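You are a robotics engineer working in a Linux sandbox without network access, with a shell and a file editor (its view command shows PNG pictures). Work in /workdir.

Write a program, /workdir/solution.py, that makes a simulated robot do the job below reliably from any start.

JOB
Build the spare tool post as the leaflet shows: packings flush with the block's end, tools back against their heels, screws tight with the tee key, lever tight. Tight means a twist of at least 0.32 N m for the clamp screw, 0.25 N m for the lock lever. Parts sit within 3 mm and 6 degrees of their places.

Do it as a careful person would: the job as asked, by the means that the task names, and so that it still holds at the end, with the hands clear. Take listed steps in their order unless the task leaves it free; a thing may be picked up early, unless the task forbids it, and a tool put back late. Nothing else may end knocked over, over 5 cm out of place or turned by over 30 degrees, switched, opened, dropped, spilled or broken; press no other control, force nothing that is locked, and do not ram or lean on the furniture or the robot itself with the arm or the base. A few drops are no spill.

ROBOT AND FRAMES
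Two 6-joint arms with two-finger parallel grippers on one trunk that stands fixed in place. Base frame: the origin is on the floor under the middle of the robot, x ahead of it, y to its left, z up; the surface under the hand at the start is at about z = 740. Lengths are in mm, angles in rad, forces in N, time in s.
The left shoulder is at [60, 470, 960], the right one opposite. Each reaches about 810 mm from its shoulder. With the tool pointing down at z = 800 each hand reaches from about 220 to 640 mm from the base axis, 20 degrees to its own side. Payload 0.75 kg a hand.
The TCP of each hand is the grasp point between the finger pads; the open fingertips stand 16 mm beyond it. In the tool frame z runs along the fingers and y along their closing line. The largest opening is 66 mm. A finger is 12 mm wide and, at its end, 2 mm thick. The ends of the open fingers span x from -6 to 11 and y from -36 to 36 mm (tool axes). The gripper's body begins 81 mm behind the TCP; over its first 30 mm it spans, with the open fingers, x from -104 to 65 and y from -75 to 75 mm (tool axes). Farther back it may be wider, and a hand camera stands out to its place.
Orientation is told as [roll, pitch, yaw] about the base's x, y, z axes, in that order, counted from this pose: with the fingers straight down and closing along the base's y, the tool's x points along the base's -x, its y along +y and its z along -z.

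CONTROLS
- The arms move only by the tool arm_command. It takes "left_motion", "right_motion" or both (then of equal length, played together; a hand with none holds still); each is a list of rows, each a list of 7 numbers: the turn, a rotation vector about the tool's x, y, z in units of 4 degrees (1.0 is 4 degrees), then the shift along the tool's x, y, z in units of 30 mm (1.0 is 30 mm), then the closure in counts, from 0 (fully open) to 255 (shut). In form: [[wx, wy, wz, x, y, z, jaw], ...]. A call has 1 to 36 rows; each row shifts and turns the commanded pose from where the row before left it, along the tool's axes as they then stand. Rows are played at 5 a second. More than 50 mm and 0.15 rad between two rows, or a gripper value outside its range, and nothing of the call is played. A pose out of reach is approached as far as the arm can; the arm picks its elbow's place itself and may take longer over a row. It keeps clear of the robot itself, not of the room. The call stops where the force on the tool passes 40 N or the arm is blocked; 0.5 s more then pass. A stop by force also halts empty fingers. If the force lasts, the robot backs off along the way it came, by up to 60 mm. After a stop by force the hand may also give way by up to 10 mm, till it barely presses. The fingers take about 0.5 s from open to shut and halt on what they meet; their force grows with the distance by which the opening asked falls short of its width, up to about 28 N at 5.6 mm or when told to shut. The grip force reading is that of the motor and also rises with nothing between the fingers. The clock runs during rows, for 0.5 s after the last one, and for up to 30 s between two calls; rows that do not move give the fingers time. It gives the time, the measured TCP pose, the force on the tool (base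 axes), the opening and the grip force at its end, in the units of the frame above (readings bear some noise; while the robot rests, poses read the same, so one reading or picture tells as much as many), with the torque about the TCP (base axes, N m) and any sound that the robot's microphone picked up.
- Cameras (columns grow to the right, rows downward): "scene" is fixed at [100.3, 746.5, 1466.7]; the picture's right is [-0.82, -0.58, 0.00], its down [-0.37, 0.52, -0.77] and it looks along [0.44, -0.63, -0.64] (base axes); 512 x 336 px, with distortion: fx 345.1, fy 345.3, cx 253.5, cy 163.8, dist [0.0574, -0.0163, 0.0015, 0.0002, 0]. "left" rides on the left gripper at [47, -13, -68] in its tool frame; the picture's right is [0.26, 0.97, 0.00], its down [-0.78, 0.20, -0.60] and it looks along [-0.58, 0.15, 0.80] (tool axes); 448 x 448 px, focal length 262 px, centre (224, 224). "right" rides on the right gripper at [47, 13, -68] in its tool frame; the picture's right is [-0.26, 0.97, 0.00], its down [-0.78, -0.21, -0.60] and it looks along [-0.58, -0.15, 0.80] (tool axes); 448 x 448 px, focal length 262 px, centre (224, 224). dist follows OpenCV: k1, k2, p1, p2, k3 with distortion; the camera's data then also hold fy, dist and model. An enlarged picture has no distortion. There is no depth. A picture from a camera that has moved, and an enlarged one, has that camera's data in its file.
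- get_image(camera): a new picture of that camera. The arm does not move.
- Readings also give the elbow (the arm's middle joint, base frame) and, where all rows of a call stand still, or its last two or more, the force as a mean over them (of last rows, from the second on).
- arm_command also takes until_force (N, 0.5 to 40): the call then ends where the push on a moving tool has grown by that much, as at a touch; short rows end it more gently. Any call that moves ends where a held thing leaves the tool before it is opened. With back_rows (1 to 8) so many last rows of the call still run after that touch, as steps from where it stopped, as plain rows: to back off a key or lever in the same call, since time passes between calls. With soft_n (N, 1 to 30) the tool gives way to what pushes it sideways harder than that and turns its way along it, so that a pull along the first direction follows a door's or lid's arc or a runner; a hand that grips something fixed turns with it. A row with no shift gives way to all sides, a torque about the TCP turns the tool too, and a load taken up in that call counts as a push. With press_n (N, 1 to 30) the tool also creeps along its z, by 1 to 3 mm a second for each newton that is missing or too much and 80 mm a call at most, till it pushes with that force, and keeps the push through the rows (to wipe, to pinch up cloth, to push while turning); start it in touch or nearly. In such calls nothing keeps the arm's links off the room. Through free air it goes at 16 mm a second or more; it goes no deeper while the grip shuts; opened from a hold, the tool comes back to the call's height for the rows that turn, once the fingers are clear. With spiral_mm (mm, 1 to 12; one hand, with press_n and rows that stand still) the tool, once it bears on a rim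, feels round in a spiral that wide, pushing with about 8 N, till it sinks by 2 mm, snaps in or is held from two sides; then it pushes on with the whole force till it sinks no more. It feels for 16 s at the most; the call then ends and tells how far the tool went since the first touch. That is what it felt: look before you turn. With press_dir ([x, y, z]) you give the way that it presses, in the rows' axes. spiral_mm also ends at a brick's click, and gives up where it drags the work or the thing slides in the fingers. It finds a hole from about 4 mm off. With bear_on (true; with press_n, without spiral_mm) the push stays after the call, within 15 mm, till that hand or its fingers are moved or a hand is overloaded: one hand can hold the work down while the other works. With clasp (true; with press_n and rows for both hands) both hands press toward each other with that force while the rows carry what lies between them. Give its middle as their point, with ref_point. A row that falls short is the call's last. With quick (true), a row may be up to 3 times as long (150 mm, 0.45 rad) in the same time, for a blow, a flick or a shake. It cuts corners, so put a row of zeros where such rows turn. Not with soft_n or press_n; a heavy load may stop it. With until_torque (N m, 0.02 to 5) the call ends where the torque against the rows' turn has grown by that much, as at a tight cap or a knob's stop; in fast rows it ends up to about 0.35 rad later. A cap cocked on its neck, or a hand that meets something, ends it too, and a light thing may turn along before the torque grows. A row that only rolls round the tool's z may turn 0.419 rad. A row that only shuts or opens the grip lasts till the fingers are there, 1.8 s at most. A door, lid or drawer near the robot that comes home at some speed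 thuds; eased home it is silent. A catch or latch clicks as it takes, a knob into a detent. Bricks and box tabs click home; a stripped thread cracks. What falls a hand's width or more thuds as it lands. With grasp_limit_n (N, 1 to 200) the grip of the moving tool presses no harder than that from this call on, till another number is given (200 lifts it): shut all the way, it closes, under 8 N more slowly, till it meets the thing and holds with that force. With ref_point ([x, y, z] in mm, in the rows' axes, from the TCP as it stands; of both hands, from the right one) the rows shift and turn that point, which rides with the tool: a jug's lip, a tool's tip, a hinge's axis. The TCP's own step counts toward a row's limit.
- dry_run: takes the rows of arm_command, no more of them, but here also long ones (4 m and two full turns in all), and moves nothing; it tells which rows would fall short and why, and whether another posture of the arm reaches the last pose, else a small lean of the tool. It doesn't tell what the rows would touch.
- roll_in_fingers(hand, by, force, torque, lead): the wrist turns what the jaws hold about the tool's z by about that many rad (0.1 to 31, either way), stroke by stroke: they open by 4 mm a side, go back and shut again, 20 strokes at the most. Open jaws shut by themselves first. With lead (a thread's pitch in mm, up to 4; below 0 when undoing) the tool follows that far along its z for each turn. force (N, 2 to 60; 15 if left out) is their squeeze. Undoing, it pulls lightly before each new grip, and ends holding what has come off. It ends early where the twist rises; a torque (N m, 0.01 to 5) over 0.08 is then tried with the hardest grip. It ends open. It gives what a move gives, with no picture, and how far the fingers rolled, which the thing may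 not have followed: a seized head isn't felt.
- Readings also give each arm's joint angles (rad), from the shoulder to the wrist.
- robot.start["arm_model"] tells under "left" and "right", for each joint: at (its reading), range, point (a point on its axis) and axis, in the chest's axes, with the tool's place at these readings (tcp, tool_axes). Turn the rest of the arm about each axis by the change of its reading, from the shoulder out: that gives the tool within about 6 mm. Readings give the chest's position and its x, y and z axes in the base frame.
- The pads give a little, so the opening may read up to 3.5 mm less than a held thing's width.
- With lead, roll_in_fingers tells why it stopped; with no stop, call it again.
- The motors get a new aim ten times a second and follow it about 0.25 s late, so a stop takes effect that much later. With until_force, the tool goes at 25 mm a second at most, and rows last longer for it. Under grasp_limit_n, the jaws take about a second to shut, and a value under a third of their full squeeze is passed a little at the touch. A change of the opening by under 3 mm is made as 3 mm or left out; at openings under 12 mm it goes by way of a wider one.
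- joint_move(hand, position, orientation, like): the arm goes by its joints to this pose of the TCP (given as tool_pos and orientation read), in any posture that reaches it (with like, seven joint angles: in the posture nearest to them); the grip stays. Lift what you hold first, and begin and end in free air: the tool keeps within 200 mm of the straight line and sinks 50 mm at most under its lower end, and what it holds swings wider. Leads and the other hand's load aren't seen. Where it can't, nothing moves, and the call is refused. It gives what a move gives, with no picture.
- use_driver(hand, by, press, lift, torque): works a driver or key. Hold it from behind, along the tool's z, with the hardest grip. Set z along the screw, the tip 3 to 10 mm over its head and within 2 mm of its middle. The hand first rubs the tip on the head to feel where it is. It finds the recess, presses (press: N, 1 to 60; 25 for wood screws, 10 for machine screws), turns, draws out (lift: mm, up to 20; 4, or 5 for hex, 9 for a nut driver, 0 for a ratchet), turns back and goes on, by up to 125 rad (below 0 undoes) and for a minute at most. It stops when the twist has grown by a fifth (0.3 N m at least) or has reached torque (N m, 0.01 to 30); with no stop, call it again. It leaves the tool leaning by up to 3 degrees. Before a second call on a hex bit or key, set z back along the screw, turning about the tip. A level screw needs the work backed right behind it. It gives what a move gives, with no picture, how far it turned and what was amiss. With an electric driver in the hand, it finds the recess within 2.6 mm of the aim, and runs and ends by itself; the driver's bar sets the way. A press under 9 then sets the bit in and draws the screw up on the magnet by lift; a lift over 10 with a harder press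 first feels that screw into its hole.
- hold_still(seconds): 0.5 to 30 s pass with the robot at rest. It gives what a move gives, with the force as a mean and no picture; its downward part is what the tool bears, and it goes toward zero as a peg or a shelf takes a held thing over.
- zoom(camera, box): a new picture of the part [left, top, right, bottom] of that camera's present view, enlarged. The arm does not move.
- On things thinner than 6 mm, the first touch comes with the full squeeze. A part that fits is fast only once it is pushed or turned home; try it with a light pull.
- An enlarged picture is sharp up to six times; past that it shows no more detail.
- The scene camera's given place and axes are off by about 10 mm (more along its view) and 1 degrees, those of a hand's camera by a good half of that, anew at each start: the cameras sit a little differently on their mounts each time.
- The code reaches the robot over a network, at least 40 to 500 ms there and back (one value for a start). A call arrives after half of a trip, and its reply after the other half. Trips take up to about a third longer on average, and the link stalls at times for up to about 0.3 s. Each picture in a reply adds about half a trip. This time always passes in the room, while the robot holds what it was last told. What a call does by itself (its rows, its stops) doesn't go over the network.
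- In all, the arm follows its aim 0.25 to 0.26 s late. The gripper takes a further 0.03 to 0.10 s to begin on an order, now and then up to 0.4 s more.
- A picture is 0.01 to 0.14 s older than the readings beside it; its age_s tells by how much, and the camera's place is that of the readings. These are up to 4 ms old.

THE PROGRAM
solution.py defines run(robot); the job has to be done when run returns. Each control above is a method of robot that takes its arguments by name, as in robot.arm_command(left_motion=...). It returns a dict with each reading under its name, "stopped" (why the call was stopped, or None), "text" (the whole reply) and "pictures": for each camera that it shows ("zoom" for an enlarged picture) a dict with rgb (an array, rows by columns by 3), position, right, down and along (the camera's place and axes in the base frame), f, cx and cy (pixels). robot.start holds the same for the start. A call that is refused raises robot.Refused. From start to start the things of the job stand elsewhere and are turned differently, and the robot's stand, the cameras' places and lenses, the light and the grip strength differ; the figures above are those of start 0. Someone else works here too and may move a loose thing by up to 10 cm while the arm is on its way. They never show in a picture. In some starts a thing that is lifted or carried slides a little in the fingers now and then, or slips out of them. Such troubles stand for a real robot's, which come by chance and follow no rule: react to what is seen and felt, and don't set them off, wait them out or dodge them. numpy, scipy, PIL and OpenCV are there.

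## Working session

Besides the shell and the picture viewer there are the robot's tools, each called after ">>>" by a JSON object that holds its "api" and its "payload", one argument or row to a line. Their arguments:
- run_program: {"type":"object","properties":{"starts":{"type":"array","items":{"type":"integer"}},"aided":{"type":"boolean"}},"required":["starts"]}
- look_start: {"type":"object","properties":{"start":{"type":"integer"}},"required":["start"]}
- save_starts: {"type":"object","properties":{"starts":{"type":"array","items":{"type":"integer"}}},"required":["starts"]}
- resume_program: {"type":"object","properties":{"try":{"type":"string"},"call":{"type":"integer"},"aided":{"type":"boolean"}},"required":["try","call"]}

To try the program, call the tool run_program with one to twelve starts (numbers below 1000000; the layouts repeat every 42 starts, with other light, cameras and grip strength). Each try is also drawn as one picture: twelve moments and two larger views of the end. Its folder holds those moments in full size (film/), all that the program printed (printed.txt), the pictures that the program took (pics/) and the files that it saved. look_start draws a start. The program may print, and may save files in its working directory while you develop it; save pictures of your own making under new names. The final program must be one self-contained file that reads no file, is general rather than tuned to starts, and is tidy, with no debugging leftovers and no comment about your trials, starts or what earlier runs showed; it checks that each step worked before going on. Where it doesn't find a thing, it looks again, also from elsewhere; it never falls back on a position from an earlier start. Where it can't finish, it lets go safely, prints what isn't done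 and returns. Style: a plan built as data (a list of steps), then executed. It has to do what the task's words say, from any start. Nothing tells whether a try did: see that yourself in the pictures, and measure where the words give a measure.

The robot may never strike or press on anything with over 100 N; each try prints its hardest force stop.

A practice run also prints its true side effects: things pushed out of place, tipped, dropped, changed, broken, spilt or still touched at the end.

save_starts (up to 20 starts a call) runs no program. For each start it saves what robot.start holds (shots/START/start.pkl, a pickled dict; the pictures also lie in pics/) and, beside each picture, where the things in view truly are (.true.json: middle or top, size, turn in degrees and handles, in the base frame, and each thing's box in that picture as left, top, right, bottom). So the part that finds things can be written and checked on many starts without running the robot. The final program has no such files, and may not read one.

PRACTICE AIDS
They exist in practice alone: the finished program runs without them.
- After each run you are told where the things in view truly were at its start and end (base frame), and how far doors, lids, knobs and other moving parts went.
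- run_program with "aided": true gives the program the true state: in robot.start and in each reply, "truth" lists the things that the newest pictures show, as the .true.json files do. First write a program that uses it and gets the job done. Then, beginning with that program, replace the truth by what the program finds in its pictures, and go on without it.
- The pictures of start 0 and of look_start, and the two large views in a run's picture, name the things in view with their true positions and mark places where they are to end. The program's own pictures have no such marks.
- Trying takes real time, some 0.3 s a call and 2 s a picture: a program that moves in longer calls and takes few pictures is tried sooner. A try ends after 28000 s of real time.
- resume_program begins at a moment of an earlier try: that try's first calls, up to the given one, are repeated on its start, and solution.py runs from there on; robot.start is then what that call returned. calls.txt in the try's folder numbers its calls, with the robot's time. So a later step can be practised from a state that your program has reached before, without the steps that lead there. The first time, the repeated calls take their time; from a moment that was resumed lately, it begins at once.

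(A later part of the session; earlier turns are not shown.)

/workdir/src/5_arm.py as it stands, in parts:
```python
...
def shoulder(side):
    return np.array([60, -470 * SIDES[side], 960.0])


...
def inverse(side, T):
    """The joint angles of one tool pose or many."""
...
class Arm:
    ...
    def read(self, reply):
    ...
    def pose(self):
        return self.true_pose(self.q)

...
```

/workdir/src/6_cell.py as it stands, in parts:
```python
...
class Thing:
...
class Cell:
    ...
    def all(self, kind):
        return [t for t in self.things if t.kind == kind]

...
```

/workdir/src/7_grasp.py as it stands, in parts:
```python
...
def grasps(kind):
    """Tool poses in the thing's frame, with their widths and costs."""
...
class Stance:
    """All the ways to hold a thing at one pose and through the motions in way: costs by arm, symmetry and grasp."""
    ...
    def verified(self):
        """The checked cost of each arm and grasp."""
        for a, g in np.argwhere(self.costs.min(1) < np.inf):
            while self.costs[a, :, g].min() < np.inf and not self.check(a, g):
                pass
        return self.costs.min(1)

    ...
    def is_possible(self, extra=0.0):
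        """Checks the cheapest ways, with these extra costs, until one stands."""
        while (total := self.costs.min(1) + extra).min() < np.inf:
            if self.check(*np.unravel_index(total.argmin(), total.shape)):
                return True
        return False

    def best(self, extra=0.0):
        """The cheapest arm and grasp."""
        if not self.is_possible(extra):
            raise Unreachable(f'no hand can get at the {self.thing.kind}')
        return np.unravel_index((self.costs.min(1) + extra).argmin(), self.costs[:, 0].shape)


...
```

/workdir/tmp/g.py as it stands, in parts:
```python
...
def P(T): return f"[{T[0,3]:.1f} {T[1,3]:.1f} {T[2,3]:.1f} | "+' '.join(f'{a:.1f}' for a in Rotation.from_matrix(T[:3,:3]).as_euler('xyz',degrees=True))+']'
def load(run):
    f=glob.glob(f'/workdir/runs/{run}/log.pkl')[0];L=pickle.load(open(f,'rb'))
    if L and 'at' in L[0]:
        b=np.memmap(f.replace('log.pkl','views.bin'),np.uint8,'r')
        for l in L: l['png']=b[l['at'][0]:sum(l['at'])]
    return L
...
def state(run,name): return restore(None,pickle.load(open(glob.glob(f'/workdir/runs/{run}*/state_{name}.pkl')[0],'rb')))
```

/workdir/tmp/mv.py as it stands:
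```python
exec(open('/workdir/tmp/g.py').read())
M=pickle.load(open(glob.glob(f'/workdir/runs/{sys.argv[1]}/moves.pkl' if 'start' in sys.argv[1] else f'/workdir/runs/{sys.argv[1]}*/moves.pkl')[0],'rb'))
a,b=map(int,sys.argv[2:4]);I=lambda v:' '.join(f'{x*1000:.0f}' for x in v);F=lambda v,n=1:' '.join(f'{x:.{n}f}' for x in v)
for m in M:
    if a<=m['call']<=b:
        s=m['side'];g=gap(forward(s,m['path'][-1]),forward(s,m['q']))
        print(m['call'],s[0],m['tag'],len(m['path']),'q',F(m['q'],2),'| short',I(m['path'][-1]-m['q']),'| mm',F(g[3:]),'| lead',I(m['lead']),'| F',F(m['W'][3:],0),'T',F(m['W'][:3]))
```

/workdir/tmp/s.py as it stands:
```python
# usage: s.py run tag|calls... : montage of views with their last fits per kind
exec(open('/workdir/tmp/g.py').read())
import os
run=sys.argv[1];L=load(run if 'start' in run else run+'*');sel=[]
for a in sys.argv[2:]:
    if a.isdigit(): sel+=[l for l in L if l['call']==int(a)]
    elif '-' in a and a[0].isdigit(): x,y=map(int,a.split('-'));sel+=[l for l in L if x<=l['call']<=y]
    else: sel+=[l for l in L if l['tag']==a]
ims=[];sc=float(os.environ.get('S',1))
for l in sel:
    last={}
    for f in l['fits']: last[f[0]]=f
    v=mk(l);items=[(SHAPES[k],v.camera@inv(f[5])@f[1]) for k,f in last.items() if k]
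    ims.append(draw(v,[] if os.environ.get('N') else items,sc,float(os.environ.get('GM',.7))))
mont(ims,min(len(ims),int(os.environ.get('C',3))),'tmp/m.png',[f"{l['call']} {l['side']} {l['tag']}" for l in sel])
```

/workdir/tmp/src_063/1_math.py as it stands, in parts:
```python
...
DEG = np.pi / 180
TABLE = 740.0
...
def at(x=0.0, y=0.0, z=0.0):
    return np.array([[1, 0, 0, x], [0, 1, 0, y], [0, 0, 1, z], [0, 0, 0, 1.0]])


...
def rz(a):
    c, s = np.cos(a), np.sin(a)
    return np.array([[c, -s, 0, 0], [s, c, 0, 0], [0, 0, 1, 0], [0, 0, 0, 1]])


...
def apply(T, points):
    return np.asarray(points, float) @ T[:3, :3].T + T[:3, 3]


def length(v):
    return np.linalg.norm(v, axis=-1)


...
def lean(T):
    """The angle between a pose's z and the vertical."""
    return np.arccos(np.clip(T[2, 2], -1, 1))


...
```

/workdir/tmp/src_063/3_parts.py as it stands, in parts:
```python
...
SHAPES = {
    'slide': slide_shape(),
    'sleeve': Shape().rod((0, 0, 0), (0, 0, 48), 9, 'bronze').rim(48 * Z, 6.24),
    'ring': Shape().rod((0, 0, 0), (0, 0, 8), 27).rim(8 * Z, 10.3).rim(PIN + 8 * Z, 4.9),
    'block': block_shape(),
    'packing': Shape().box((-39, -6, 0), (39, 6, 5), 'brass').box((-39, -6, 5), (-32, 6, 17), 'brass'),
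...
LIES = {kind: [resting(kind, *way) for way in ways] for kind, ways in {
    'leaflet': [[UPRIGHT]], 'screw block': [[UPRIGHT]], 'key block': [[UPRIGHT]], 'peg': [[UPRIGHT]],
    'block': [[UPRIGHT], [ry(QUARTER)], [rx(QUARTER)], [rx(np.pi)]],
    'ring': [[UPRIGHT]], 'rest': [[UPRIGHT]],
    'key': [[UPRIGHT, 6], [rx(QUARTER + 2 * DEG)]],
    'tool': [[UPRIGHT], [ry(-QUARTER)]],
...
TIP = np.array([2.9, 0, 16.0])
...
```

```bash
cd /workdir && W=200 ./L 063_start134 | grep -v -E "wrench|peck|crank" | tail -60; ls runs/063_start134
```

```text
1008 2471s look key 1.28 [550.1 -321.4 746.0 | 0.4 -0.1 -65.6]
1008 2471s inspect key True [550.1 -321.4 746.0 | 0.4 -0.1 -65.6] (rot [-0.07 -0.34 -0.16] mm [0.77 0.18 -0.11])
1020 2501s take key right skew 0 moved (rot [-1.08 -1.82 -2.53] mm [-0.9 -1.74 0.28]) opening 4.7 of 6.0 tilt 68 score 0.66
1020 2501s pass right [410.0 0.0 840.0 | 0.0 0.0 -45.0] 14.0 [-3.2 0.0 106.9 | 180.0 37.5 180.0]
1036 2540s (rot [0.08 -0.03 0.71] mm [0.4 -2.5 10.1]) block[460, 81, 823]y-86t0 screw[445, 101, 844]y-115t0 e key[445, 98, 924]y-23t0
1052 2575s ##### tighten screw 2
1052 2575s spans [150. 65.]
1057 2591s (rot [0.15 -0.56 7.6] mm [3.47 0.99 9.11]) block[460, 79, 823]y-94t0 screw[444, 59, 844]y-96t0 e key[447, 60, 922]y7t1
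1079 2635s ##### tighten screw 3
1079 2635s spans [150. 65.]
1082 2639s (rot [-0.36 -0.92 0.72] mm [1.62 1.82 9.57]) block[460, 79, 823]y-94t0 screw[476, 99, 844]y138t0 e key[477, 100, 923]y-9t1
1101 2677s ##### tighten screw 4
1101 2677s spans [150. 65.]
1104 2681s (rot [0.23 -0.42 -0.1] mm [0. 1.96 9.96]) block[460, 79, 823]y-94t0 screw[472, 57, 844]y-43t0 e key[472, 57, 923]y-14t1
1112 2698s (rot [0.31 1.18 -0.95] mm [-2.15 0.13 9.32]) block[460, 79, 823]y-94t0 screw[472, 57, 844]y-43t0 e key[472, 55, 922]y-15t1
1118 2710s (rot [0.75 1.71 -0.44] mm [-1.54 1.09 8.64]) block[460, 79, 823]y-94t0 screw[472, 57, 844]y-43t0 e key[473, 56, 922]y-15t2
1128 2730s (rot [-0.02 -0.11 -0.25] mm [1.58 1.39 10.16]) block[460, 79, 823]y-94t0 screw[472, 57, 844]y-43t0 e key[474, 57, 923]y-14t0
1144 2763s ##### put the key back
1148 2774s look key block 1.87 [547.7 -322.2 741.1 | 0.2 -0.6 114.3]
1148 2774s inspect key block True [547.7 -322.2 741.1 | 0.2 -0.6 114.3] (rot [0.01 0.75 -90.76] mm [-0.99 -0.86 0.11])
1148 2774s pass left [410.0 0.0 840.0 | 0.0 0.0 -45.0] 6.0 [3.6 -6.2 56.1 | -180.0 67.5 -60.0]
1161 2805s stand [548.5 -323.9 740.9 | -0.3 -0.1 114.5] [548.3 -324.2 741.1 | 0.2 -0.6 114.3] [474.5 -345.9 793.1 | 1.5 0.5 -66.0] block[460, 79, 823]y-94t0 screw[448, 101, 844]y-148t0 screw[445, 59, 
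1165 2811s (rot [-2.24 2.02 1.17] mm [-1.9 -3.36 11.89]) block[460, 79, 823]y-94t0 screw[448, 101, 844]y-148t0 screw[472, 57, 844]y-67t0 screw[476, 99, 844]y112t0 e key[555, -322, 838]y-63t3
1170 2823s down (rot [-0.16 -0.06 -0.14] mm [0.22 -0.77 0.79])
1176 2839s look key 1.34 [549.8 -322.6 746.9 | -2.7 -0.2 -65.0]
1176 2839s inspect key True [549.8 -322.6 746.9 | -2.7 -0.2 -65.0] (rot [-1.14 2.44 0.73] mm [1.14 2.06 -0.75])
1176 2839s ##### square the block
1180 2848s yaw -4.49454412496742 (-94.0, 0, [[-13.6, 22.1], [14.5, -21.0], [3.5, 22.3], [-1.5, -22.2]])
1197 2880s yaw 1.3330364366155552 (-89.0, 0, [[-13.6, 21.2], [14.6, -21.3], [2.4, 22.0], [-1.4, -22.0]])
1197 2880s ##### put the collar on
1201 2889s look collar 1.59 [579.4 -190.1 740.7 | -0.1 -0.0 0.0]
1201 2889s inspect collar True [579.4 -190.1 740.7 | -0.1 -0.0 0.0] (rot [0.01 -0.03 0.] mm [0.53 0.96 0.12])
1214 2919s take collar right skew 0 moved (rot [0.06 0.58 -0.03] mm [-1.11 -1.27 0.02]) opening 23.0 of 24 tilt 52 score 0.82
1225 2947s lined collar [1.3 0.71 -0.42] [-0.26 -1.6 -7.81] left [-0.48 -0.25 -0.8]
1226 2950s entry [-0.18 0.41 -2.57] [-2.3, -0.3, -2.0]
1230 2955s seated (rot [1.07 -1.51 0.05] mm [0.34 0.16 8.96]) [-4.2, -3.7, 1.5]
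1236 2969s released (rot [0.33 -0.49 0.6] mm [0.19 0.54 1.01]) ([460.0, 80.0, 858.0], -140.0, 0)
1236 2969s ##### put the washer on
1240 2979s look washer 1.25 [511.0 -222.4 758.8 | 0.4 -0.1 0.0]
1240 2979s inspect washer True [511.0 -222.4 758.8 | 0.4 -0.1 0.0] (rot [0.43 -0.09 0.04] mm [-0.42 0.64 -1.16])
1253 3011s take washer right skew 0 moved (rot [-0.98 1.08 0.1] mm [0.11 -0.6 1.24]) opening 26.6 of 28 tilt 52 score 0.72
1264 3032s lined washer [-1.82 0.9 0.1] [-1.33 0.38 -11.36] left [0.16 -1.11 -3.36]
1265 3035s entry [-0.98 -0.88 -9.28] [-3.3, -4.1, 3.2]
1266 3039s entry [-0.59 -0.36 -2.34] [1.3, 0.3, -0.2]
1269 3041s seated (rot [-3.41 0.74 -0.13] mm [0.35 0.62 3.89]) [-3.9, -6.0, 1.5]
1274 3049s released (rot [-0.49 0.11 0.01] mm [-0.17 -0.24 0.73]) ([460.0, 80.0, 875.0], -52.0, 0)
1274 3049s ##### run the lever down
1278 3060s look lever 1.28 [709.7 -161.5 756.1 | -91.2 8.5 126.1]
1278 3060s inspect lever True [709.7 -161.5 756.1 | -91.2 8.5 126.1] (rot [-0.14 0.03 -0.34] mm [0.17 -0.18 -0.3])
   TB put_on_lever,start_thread,fetch,plan_transfer Trouble: there is no way to take the lever to its place
1287 3087s look lever 1.28 [709.3 -161.5 756.3 | -91.1 8.2 126.2]
1287 3087s inspect lever True [709.3 -161.5 756.3 | -91.1 8.2 126.2] (rot [0.16 0.24 0.11] mm [-0.34 -0. 0.18])
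   TB put_on_lever,start_thread,fetch,take,close_on,check_hold Slip: the lever is not in the fingers
1304 3132s look lever 1.26 [708.2 -158.7 756.6 | -91.8 7.8 125.8]
1304 3132s inspect lever True [708.2 -158.7 756.6 | -91.8 7.8 125.8] (rot [0.21 -0.29 -0.84] mm [-2.11 3.53 1.11])
   TB put_on_lever,start_thread,fetch,plan_transfer Trouble: there is no way to take the lever to its place
1312 3155s look lever 1.28 [708.6 -158.3 756.1 | -92.0 7.7 126.0]
1312 3155s inspect lever True [708.6 -158.3 756.1 | -92.0 7.7 126.0] (rot [0.21 -0.17 0.18] mm [0.44 0.37 -0.44])
   TB put_on_lever,start_thread,fetch,plan_transfer Trouble: there is no way to take the lever to its place
1316 3167s real 2623 cpu 235
calls.txt
film
film.png
log.pkl
log.txt
moves.pkl
pics
printed.txt
solution.py
state_0.pkl
state_1.pkl
state_10.pkl
state_11.pkl
state_12.pkl
state_13.pkl
state_14.pkl
state_15.pkl
state_16.pkl
state_17.pkl
state_18.pkl
state_19.pkl
state_2.pkl
state_20.pkl
state_21.pkl
state_22.pkl
state_23.pkl
state_24.pkl
state_25.pkl
state_26.pkl
state_27.pkl
state_3.pkl
state_4.pkl
state_5.pkl
state_6.pkl
state_7.pkl
state_8.pkl
state_9.pkl
views.bin
```

```bash
cd /workdir && cat > tmp/lv.py <<'E'
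exec(open('/workdir/tmp/g.py').read())
def say(*a): pass
import time
c=state('063_start134',27)
lever=c.all('lever')[0];lever.pose=pose(Rotation.from_euler('xyz',[-91.2,8.5,126.1],degrees=True).as_matrix(),(709.7,-161.5,756.1))
for t in c.things:
    if length(t.middle-lever.middle)<200: print(t.kind,P(t.pose))
G,W,C=grasps('lever')
for skew in (0,14,-14,28,-28,42,-42):
    s=Stance(c,lever,lever.pose,skew=skew*DEG);raw=s.costs.min(1).copy();v=s.verified()
    print('skew',skew,(raw<np.inf).sum(),(v<np.inf).sum())
    for a,g in np.array(np.unravel_index(v.argsort(None)[:4],v.shape)).T:
        if v[a,g]<np.inf: T=s.tools[0,g];print('   ',a,g,round(v[a,g],1),round(raw[a,g],1),W[g],round(C[g],1),apply(G[g],TIP).round(1),'tilt',round(180-lean(T)/DEG),'y',T[:3,1].round(2),inverse('right',T))
E
python tmp/lv.py; W=200 ./L 063_start134 1287 1304;  python tmp/s.py 063_start134 1288-1304
```

```text
peg [511.2 -222.6 740.1 | 0.0 0.1 -171.5]
lever [709.7 -161.5 756.1 | -91.2 8.5 126.1]
skew 0 0 0
skew 14 0 0
skew -14 0 0
skew 28 0 0
skew -28 0 0
skew 42 0 0
skew -42 0 0
/workdir/runs/063_start134
1287 3087s look lever 1.28 [709.3 -161.5 756.3 | -91.1 8.2 126.2]
1287 3087s inspect lever True [709.3 -161.5 756.3 | -91.1 8.2 126.2] (rot [0.16 0.24 0.11] mm [-0.34 -0. 0.18])
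   TB put_on_lever,start_thread,fetch,take,close_on,check_hold Slip: the lever is not in the fingers
1304 3132s look lever 1.26 [708.2 -158.7 756.6 | -91.8 7.8 125.8]
1304 3132s inspect lever True [708.2 -158.7 756.6 | -91.8 7.8 125.8] (rot [0.21 -0.29 -0.84] mm [-2.11 3.53 1.11])
   TB put_on_lever,start_thread,fetch,plan_transfer Trouble: there is no way to take the lever to its place
```

View /workdir/tmp/m.png

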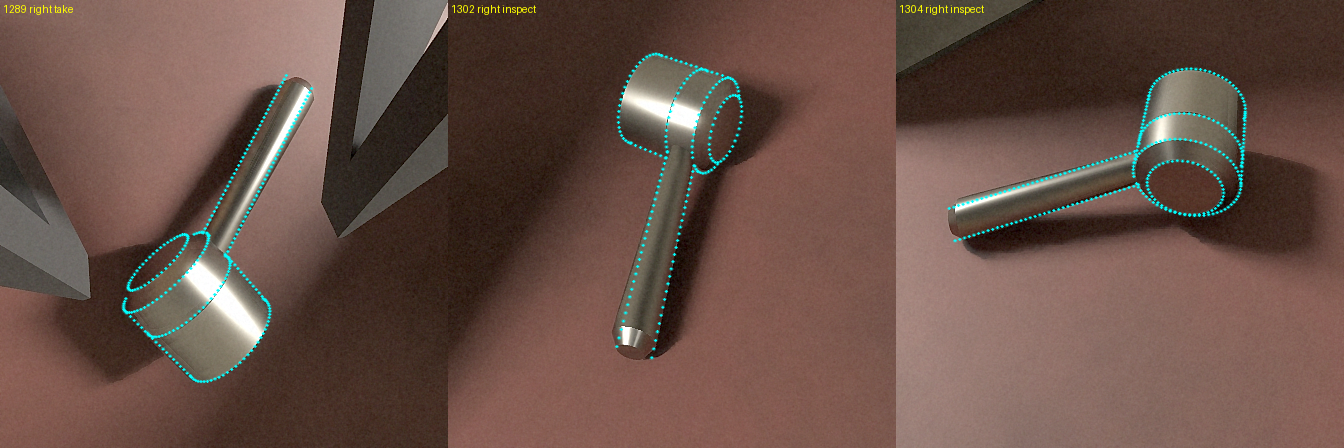

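```bash
cd /workdir && python tmp/mv.py 063_start134 1287 1300 | cut -c1-220; python - <<'E'
import json,glob,re
rows=[]
for d in sorted(glob.glob('/workdir/shots/*'),key=lambda d:int(d.split('/')[-1])):
    seen={}
    for f in glob.glob(d+'/**/*.true.json',recursive=True):
        J=json.load(open(f));J=J if isinstance(J,list) else J.get('things',J)
        for t in J: seen.setdefault(t['name'],t)
    n=int(d.split('/')[-1])
    if n>=20: continue
    import numpy as np
    out=[]
    for k,t in seen.items():
        c=t.get('centre') or t.get('middle') or t.get('top')
        r=min(np.hypot(c[0]-60,c[1]-470),np.hypot(c[0]-60,c[1]+470))
        if r>610 and not re.search('leaflet|slide|table|bench|wheel',k): out.append(f"{k}({c[0]:.0f},{c[1]:.0f})y{t['yaw']:.0f} r{r:.0f}")
    print(n,out)
E
```

```text
1288 r take 26 q 0.53 0.94 1.20 -0.78 0.24 -2.14 | short 1 -3 8 -14 -2 13 | mm -1.5 0.0 -0.5 | lead -0 2 -0 -2 1 3 | F 3 3 -2 T -0.2 0.1 -0.1
1291 r take 5 q 0.52 1.08 1.00 -0.62 0.27 -2.31 | short 1 4 -3 3 -4 -8 | mm -0.4 1.6 -1.6 | lead -0 1 -0 -2 1 3 | F -3 -2 1 T -0.1 0.1 -0.1
1292 r take 1 q 0.52 1.09 1.00 -0.60 0.25 -2.34 | short 0 0 1 -19 4 20 | mm -0.0 -1.0 -0.6 | lead -0 2 -1 -1 0 1 | F -4 -2 0 T 0.0 -0.1 0.1
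1293 r take 1 q 0.51 1.12 0.94 -0.58 0.28 -2.36 | short 1 -1 5 -6 -5 5 | mm -0.8 0.9 -0.2 | lead -0 2 -1 -4 1 4 | F -1 -1 0 T -0.1 0.1 -0.1
1298 r  8 q 0.53 0.94 1.21 -0.82 0.20 -2.11 | short -2 -1 -6 35 10 -31 | mm 0.9 -1.4 1.0 | lead 0 2 0 -5 -0 5 | F -1 -0 -0 T 0.1 -0.1 0.1
1299 l  1 q 0.17 -0.17 1.90 -0.01 1.39 0.02 | short -0 -0 -2 0 0 1 | mm 0.3 -0.1 0.7 | lead 0 0 0 0 0 0 | F -0 -0 -1 T -0.1 -0.1 -0.0
1300 r  31 q 0.18 -0.16 1.89 -0.06 1.38 -0.03 | short 5 1 -0 4 2 -2 | mm -0.7 2.4 -0.3 | lead 0 2 0 -5 -0 5 | F 2 1 -0 T -0.0 -0.1 -0.0
0 ['seating ring(723,318)y32 r680', 'green lathe tool(679,426)y-100 r621', 'brass thrust washer(659,-107)y-126 r700', 'lock lever(650,-264)y-16 r625', 'washer peg(659,-107)y-126 r700']
1 ['green lathe tool(731,282)y-29 r697']
2 []
3 ['lock lever(616,-155)y10 r639']
4 ['tall post collar(594,-153)y171 r621', 'lock lever(626,-86)y2 r684']
5 []
6 ['bronze pivot sleeve(667,163)y2 r680']
7 ['green lathe tool(658,256)y159 r635']
8 ['lock lever(681,-151)y127 r698']
9 []
10 ['seating ring(590,133)y29 r628', 'tall post collar(595,13)y-141 r704', 'lock lever(693,-170)y-102 r700']
11 []
12 ['seating ring(648,205)y-173 r645', 'green lathe tool(723,391)y-48 r668', 'lock lever(667,-215)y121 r658']
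13 ['green lathe tool(738,319)y-88 r695']
14 ['lock lever(591,-166)y-137 r612']
15 []
16 ['lock lever(611,-201)y163 r613']
17 []
18 ['lock lever(653,-281)y-55 r622']
19 ['bronze pivot sleeve(490,33)y-35 r613']
```

```bash
cd /workdir && cat > tmp/cov.py <<'E'
exec(open('/workdir/tmp/g.py').read())
def say(*a): pass
import os
if os.environ.get('X'): exec(os.environ['X'])
c=state('063_start134',27)
c.things=[c.slide]
kind=sys.argv[1]
for k in map(int,sys.argv[2].split(',')):
  for r in map(int,sys.argv[3].split(',')):
    row=[]
    for yaw in range(0,360,15):
        T=at(*(shoulder('right')*[1,1,0]+TABLE*Z))@rz(20*DEG)@at(r)@rz(yaw*DEG)@LIES[kind][k]
        t=Thing(kind,T);out='  -  '
        for skew in (0,14,-14,28,-28,42,-42,56,-56):
            s=Stance(c,t,T,skew=skew*DEG)
            if s.is_possible():
                a,g=s.best();out=f'{abs(skew):2d}/{s.costs[a,:,g].min():<2.0f}';break
        row.append(out)
    print(kind,k,r,' '.join(row),flush=True)
E
time python tmp/cov.py lever 0,1 650,680,705; python - <<'E'
exec(open('/workdir/tmp/g.py').read())
print(SHAPES['lever'].middle)
E
```

```text
lever 0 650  0/3   0/3   0/3   0/2   0/2   0/2   0/3   0/2   0/2   0/6  14/8  42/4  56/5  42/6  28/7  14/6   0/6   0/3   0/3   0/4   0/2   0/3   0/4   0/3 
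lever 0 680  0/11  0/7   0/7   0/4   0/2   0/3   0/3   0/3   0/5  14/6  42/6  56/6    -     -   56/8  42/8  28/7   0/8   0/10  0/6   0/4   0/8  14/6   0/11
lever 0 705 56/5  42/4  28/4  14/4   0/4   0/4   0/7   0/7  14/8    -     -     -     -     -     -     -     -     -     -     -   42/8  14/7  28/6  42/5 
lever 1 650  0/3   0/3   0/4   0/3   0/2   0/4   0/3   0/3   0/6  14/6  28/7  42/6  56/4  42/4  14/8   0/6   0/2   0/2   0/3   0/2   0/2   0/2   0/3   0/3 
lever 1 680  0/11  0/11 14/6   0/8   0/4   0/6   0/9   0/8  28/7  42/8  56/8    -     -   56/6  42/6  14/6   0/5   0/3   0/3   0/3   0/2   0/4   0/7   0/7 
lever 1 705 56/4  42/5  28/6  14/7  42/8    -     -     -     -     -     -     -     -     -     -     -   14/8   0/7   0/8   0/4   0/4  14/4  28/4  42/4 
[27.53  0.   22.92]
real	0m4.359s
user	0m4.365s
sys	0m0.107s
```

```bash
cd /workdir && X="PINCHES['lever']+=[(HANDLE@at(20)@rx(k*np.pi/12),8.8,12+abs(np.sin(k*np.pi/12))*8) for k in range(12)]" python tmp/cov.py lever 0,1 650,680,705; echo;  X="PINCHES['lever']+=[(HANDLE@at(20)@rx(k*np.pi/12),8.8,12) for k in range(12)]+[(T@at(z=z),30,6) for T in turns(24)[:12] for z in (3,)]" python tmp/cov.py lever 0,1 650,680,705; python tmp/cov.py tool 0 660,685,705; python tmp/cov.py packing 0,1,3 660,705;  python tmp/cov.py sleeve 0,1 680,705; python tmp/cov.py collar 0,1 705; python tmp/cov.py screw 0,1 680,705; python tmp/cov.py ring 0 705;python tmp/cov.py washer 0,1 705; python tmp/cov.py block 0 600,650,705; python tmp/cov.py key 0 650,705
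```

```text
lever 0 650  0/3   0/3   0/3   0/2   0/2   0/2   0/3   0/2   0/2   0/6   0/18  0/13  0/13  0/12  0/13  0/12  0/6   0/3   0/3   0/4   0/2   0/3   0/4   0/3 
lever 0 680  0/11  0/7   0/7   0/4   0/2   0/3   0/3   0/3   0/5  14/6  14/19  0/17  0/14  0/14  0/14  0/14  0/15  0/8   0/10  0/6   0/4   0/8  14/6   0/11
lever 0 705 56/5  42/4  28/4  14/4   0/4   0/4   0/7   0/7  14/8    -   56/18 42/18  0/17 14/17  0/17  0/17 28/17 42/17 56/17   -   42/8  14/7  28/6  42/5 
lever 1 650  0/3   0/3   0/4   0/3   0/2   0/4   0/3   0/3   0/6   0/12  0/13  0/12  0/13  0/13  0/18  0/6   0/2   0/2   0/3   0/2   0/2   0/2   0/3   0/3 
lever 1 680  0/11  0/11 14/6   0/8   0/4   0/6   0/9   0/8   0/15  0/14  0/14  0/14  0/14  0/17 14/19 14/6   0/5   0/3   0/3   0/3   0/2   0/4   0/7   0/7 
lever 1 705 56/4  42/5  28/6  14/7  42/8    -   56/17 42/17 28/17  0/17  0/17 14/18  0/17 42/18 56/18   -   14/8   0/7   0/8   0/4   0/4  14/4  28/4  42/4 

lever 0 650  0/3   0/3   0/3   0/2   0/2   0/2   0/3   0/2   0/2   0/6   0/14  0/9   0/9   0/9   0/9   0/8   0/6   0/3   0/3   0/4   0/2   0/3   0/4   0/3 
lever 0 680  0/11  0/7   0/7   0/4   0/2   0/3   0/3   0/3   0/5  14/6  14/15  0/13  0/10  0/10  0/10  0/10  0/11  0/8   0/10  0/6   0/4   0/8  14/6   0/11
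lever 0 705 56/5  42/4  28/4  14/4   0/4   0/4   0/7   0/7  14/8    -   56/14 42/14  0/13 14/13  0/13  0/13 28/13 42/13 56/13   -   14/12 14/7  28/6  42/5 
lever 1 650  0/3   0/3   0/4   0/3   0/2   0/4   0/3   0/3   0/6   0/8   0/9   0/9   0/9   0/9   0/14  0/6   0/2   0/2   0/3   0/2   0/2   0/2   0/3   0/3 
lever 1 680  0/11  0/11 14/6   0/8   0/4   0/6   0/9   0/8   0/11  0/10  0/10  0/10  0/10  0/13 14/15 14/6   0/5   0/3   0/3   0/3   0/2   0/4   0/7   0/7 
lever 1 705 56/4  42/5  28/6  14/7  14/12   -   56/13 42/13 28/13  0/13  0/13 14/14  0/13 42/14 56/14   -   14/8   0/7   0/8   0/4   0/4  14/4  28/4  42/4 
tool 0 660  0/2   0/2   0/2   0/5  14/7  42/4  56/4  42/4  14/8   0/5   0/2   0/3   0/2   0/3   0/2   0/5  14/8  42/4  56/4  42/4  14/7   0/5   0/2   0/2 
tool 0 685  0/3   0/3   0/3  14/4  28/5  42/8  56/7  42/8  28/6  14/4   0/4   0/3   0/4   0/3   0/4  14/4  28/6  42/8  56/8  42/8  28/5  14/4   0/3   0/3 
tool 0 705  0/4   0/4   0/5  14/6  42/4  56/6    -   56/7  42/5  14/8   0/6   0/4   0/4   0/4   0/6  14/8  42/5  56/7    -   56/6  42/4  14/6   0/5   0/4 
packing 0 660  0/2   0/2   0/2   0/4   0/3   0/4   0/5   0/4   0/7   0/7   0/4   0/3   0/3   0/3   0/4   0/6   0/7   0/4   0/5   0/4   0/3   0/4   0/2   0/2 
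packing 0 705  0/4   0/4   0/5  14/6   0/7   0/6  14/8  56/8  42/6  14/10  0/7   0/6   0/5   0/6   0/7  14/10 42/6  56/8  14/8   0/6   0/7  14/7   0/5   0/4 
packing 1 660 42/5  56/5    -     -     -     -     -     -     -     -     -     -     -   56/6  42/6  28/5   0/7   0/5   0/5   0/4   0/3   0/4  14/4  28/4 
packing 1 705 56/6    -     -     -     -     -     -     -     -     -     -     -     -     -     -     -     -     -   14/8   0/6   0/7  14/6  28/6  42/6 
packing 3 660  0/2   0/2   0/2   0/4   0/3   0/4   0/4   0/3   0/6   0/5   0/2   0/2   0/2   0/2   0/2   0/5   0/6   0/3   0/4   0/4   0/3   0/4   0/2   0/2 
packing 3 705  0/3   0/4   0/5  14/5   0/6   0/6  14/6   0/9  42/4  14/7   0/5   0/4   0/4   0/4   0/5  14/7  42/4   0/9  14/7   0/6   0/6  14/6   0/5   0/4 
sleeve 0 680  0/2   0/2   0/2   0/2   0/2   0/2   0/2   0/2   0/2   0/2   0/2   0/2   0/2   0/2   0/2   0/2   0/2   0/2   0/2   0/2   0/2   0/2   0/2   0/2 
sleeve 0 705  0/4   0/4   0/4   0/4   0/4   0/4   0/4   0/4   0/4   0/4   0/4   0/4   0/4   0/4   0/4   0/4   0/4   0/4   0/4   0/4   0/4   0/4   0/4   0/4 
sleeve 1 680  0/4   0/4   0/4   0/7  28/6  42/6  56/8  42/6  28/6   0/7   0/4   0/4   0/4   0/4   0/4   0/7  28/6  42/6  56/8  42/6  28/6   0/7   0/4   0/4 
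sleeve 1 705  0/9   0/6  14/5  28/5  42/6  56/7    -   56/7  42/6  28/5  14/5   0/6   0/9   0/6  14/5  28/5  42/6  56/7    -   56/7  42/6  28/5  14/5   0/6 
collar 0 705  0/5   0/5   0/5   0/5   0/5   0/5   0/5   0/5   0/5   0/5   0/5   0/5   0/5   0/5   0/5   0/5   0/5   0/5   0/5   0/5   0/5   0/5   0/5   0/5 
collar 1 705  0/6   0/6   0/6  14/7  28/7  56/7    -   56/7  28/7  14/7   0/6   0/6   0/6   0/6   0/6  14/7  28/7  56/7    -   56/7  28/7  14/7   0/6   0/6 
screw 0 680  0/8   0/5  14/5  14/8  28/8  42/7  56/7  42/7  28/6  14/5   0/4   0/4   0/4   0/4   0/4  14/5  28/6  42/7  56/7  42/7  28/8  14/8  14/5   0/5 
screw 0 705   -     -     -     -     -     -     -   56/7  42/6  28/5  14/5   0/5   0/8   0/5  14/5  28/5  42/6  56/7    -     -     -     -     -     -  
screw 1 680  0/2   0/3   0/2   0/3   0/2   0/3   0/2   0/3   0/2   0/3   0/2   0/3   0/2   0/3   0/2   0/3   0/2   0/3   0/2   0/3   0/2   0/3   0/2   0/3 
screw 1 705  0/4   0/4   0/4   0/4   0/4   0/4   0/4   0/4   0/4   0/4   0/4   0/4   0/4   0/4   0/4   0/4   0/4   0/4   0/4   0/4   0/4   0/4   0/4   0/4 
ring 0 705  0/8   0/8   0/8   0/8   0/8   0/8   0/8   0/8   0/8   0/8   0/8   0/8   0/8   0/8   0/8   0/8   0/8   0/8   0/8   0/8   0/8   0/8   0/8   0/8 
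washer 0 705  0/5   0/5   0/5   0/5   0/5   0/5   0/5   0/5   0/5   0/5   0/5   0/5   0/5   0/5   0/5   0/5   0/5   0/5   0/5   0/5   0/5   0/5   0/5   0/5 
washer 1 705   -     -     -     -     -     -     -     -     -     -     -     -     -     -     -     -     -     -     -     -     -     -     -     -  
block 0 600  0/13  0/9   0/10  0/12  0/9   0/9   0/13  0/9   0/9   0/12  0/10  0/9   0/13  0/9   0/10  0/12  0/9   0/9   0/13  0/9   0/9   0/12  0/10  0/9 
block 0 650  0/22  0/17  0/19  0/23  0/19  0/17  0/22  0/17  0/19  0/23  0/19  0/17  0/22  0/17  0/19  0/23  0/19  0/17  0/22  0/17  0/19  0/23  0/19  0/17
block 0 705  0/38  0/28  0/36 28/29 14/29  0/29  0/39  0/29 14/29 28/29  0/36  0/28  0/38  0/28  0/36 28/29 14/29  0/29  0/39  0/29 14/29 28/29  0/36  0/28
key 0 650  0/2   0/2   0/2   0/1   0/13  0/2   0/2   0/1   0/13  0/2   0/2   0/1   0/2   0/2   0/2   0/1   0/13  0/2   0/2   0/1   0/13  0/2   0/2   0/1 
key 0 705  0/5   0/3   0/4   0/3  14/3   0/3   0/7   0/3  14/3   0/3   0/4   0/3   0/5   0/3   0/4   0/3  14/3   0/3   0/7   0/3  14/3   0/3   0/4   0/3 
```

```bash
cd /workdir && grep -h -o -E "take [a-z]+ (left|right) skew -?[1-9][0-9]* .*" runs/0[3-6]*/log.txt | awk '{print $2,$5,$(NF-6),$(NF-2)}' | sort | uniq -c | head -40; grep -l "close_on" runs/0[5-6]*/log.txt | head -30; for d in runs/05[4-9]* runs/06*; do ./L $(basename $d) 2>/dev/null | grep -E "TB.*close_on" | sed "s|^|$(basename $d)|" | cut -c1-170; done
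```

```text
      1 lever 28 29.1 46
      1 screw 14 11.6 23
      1 screw 14 11.7 17
      1 screw 28 13.3 39
      1 screw 28 13.4 38
      1 tool 42 11.2 46
      1 tool 42 11.4 46
runs/058_start10/log.txt
runs/058_start11/log.txt
runs/060_start10/log.txt
runs/061_start42/log.txt
runs/061_start50/log.txt
runs/061_start53/log.txt
runs/062_start100/log.txt
runs/062_start85/log.txt
runs/063_start134/log.txt
runs/063_start136/log.txt
runs/063_start138/log.txt
runs/063_start140/log.txt
058_start10   TB take,close_on Trouble: the key is not where it was
058_start10   TB take,close_on Trouble: the key is not where it was
058_start10   TB take,close_on Trouble: the key is not where it was
058_start10   TB take,close_on,check_hold Slip: the key is not in the fingers
058_start11   TB take,close_on Trouble: the ring is not where it was
060_start10   TB tighten_lever,close_on,check_hold Slip: the lever is not in the fingers
060_start10   TB tighten_lever,close_on,check_hold Slip: the lever is not in the fingers
060_start10   TB tighten_lever,close_on,check_hold Slip: the lever is not in the fingers
061_start42   TB put_on_stud,thread_on,fetch,take,close_on,settle,follow Trouble: the left arm does not get where it is sent
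061_start50   TB put_on_stud,thread_on,fetch,take,close_on Trouble: the ring is not where it was
061_start53   TB put_in_slot,slide_in,fetch,take,close_on Trouble: the packing is not where it was
062_start100   TB part_drop,fetch,take,close_on Trouble: the tool is not where it was
062_start85   TB part_drop,fetch,take,close_on,check_hold Slip: the tool is not in the fingers
063_start134   TB put_on_lever,start_thread,fetch,take,close_on,check_hold Slip: the lever is not in the fingers
063_start136   TB put_on_stud,thread_on,fetch,take,close_on Trouble: the ring is not where it was
063_start138   TB put_on_stud,thread_on,fetch,take,close_on Trouble: the ring is not where it was
063_start140   TB put_on_stud,thread_on,fetch,take,close_on,check_hold Slip: the ring is not in the fingers
063_start140   TB put_on_stud,thread_on,fetch,take,close_on,check_hold Slip: the ring is not in the fingers
063_start140   TB put_on_stud,thread_on,fetch,take,close_on,check_hold Slip: the ring is not in the fingers
063_start140   TB put_on_stud,thread_on,fetch,take,close_on,check_hold Slip: the ring is not in the fingers
```

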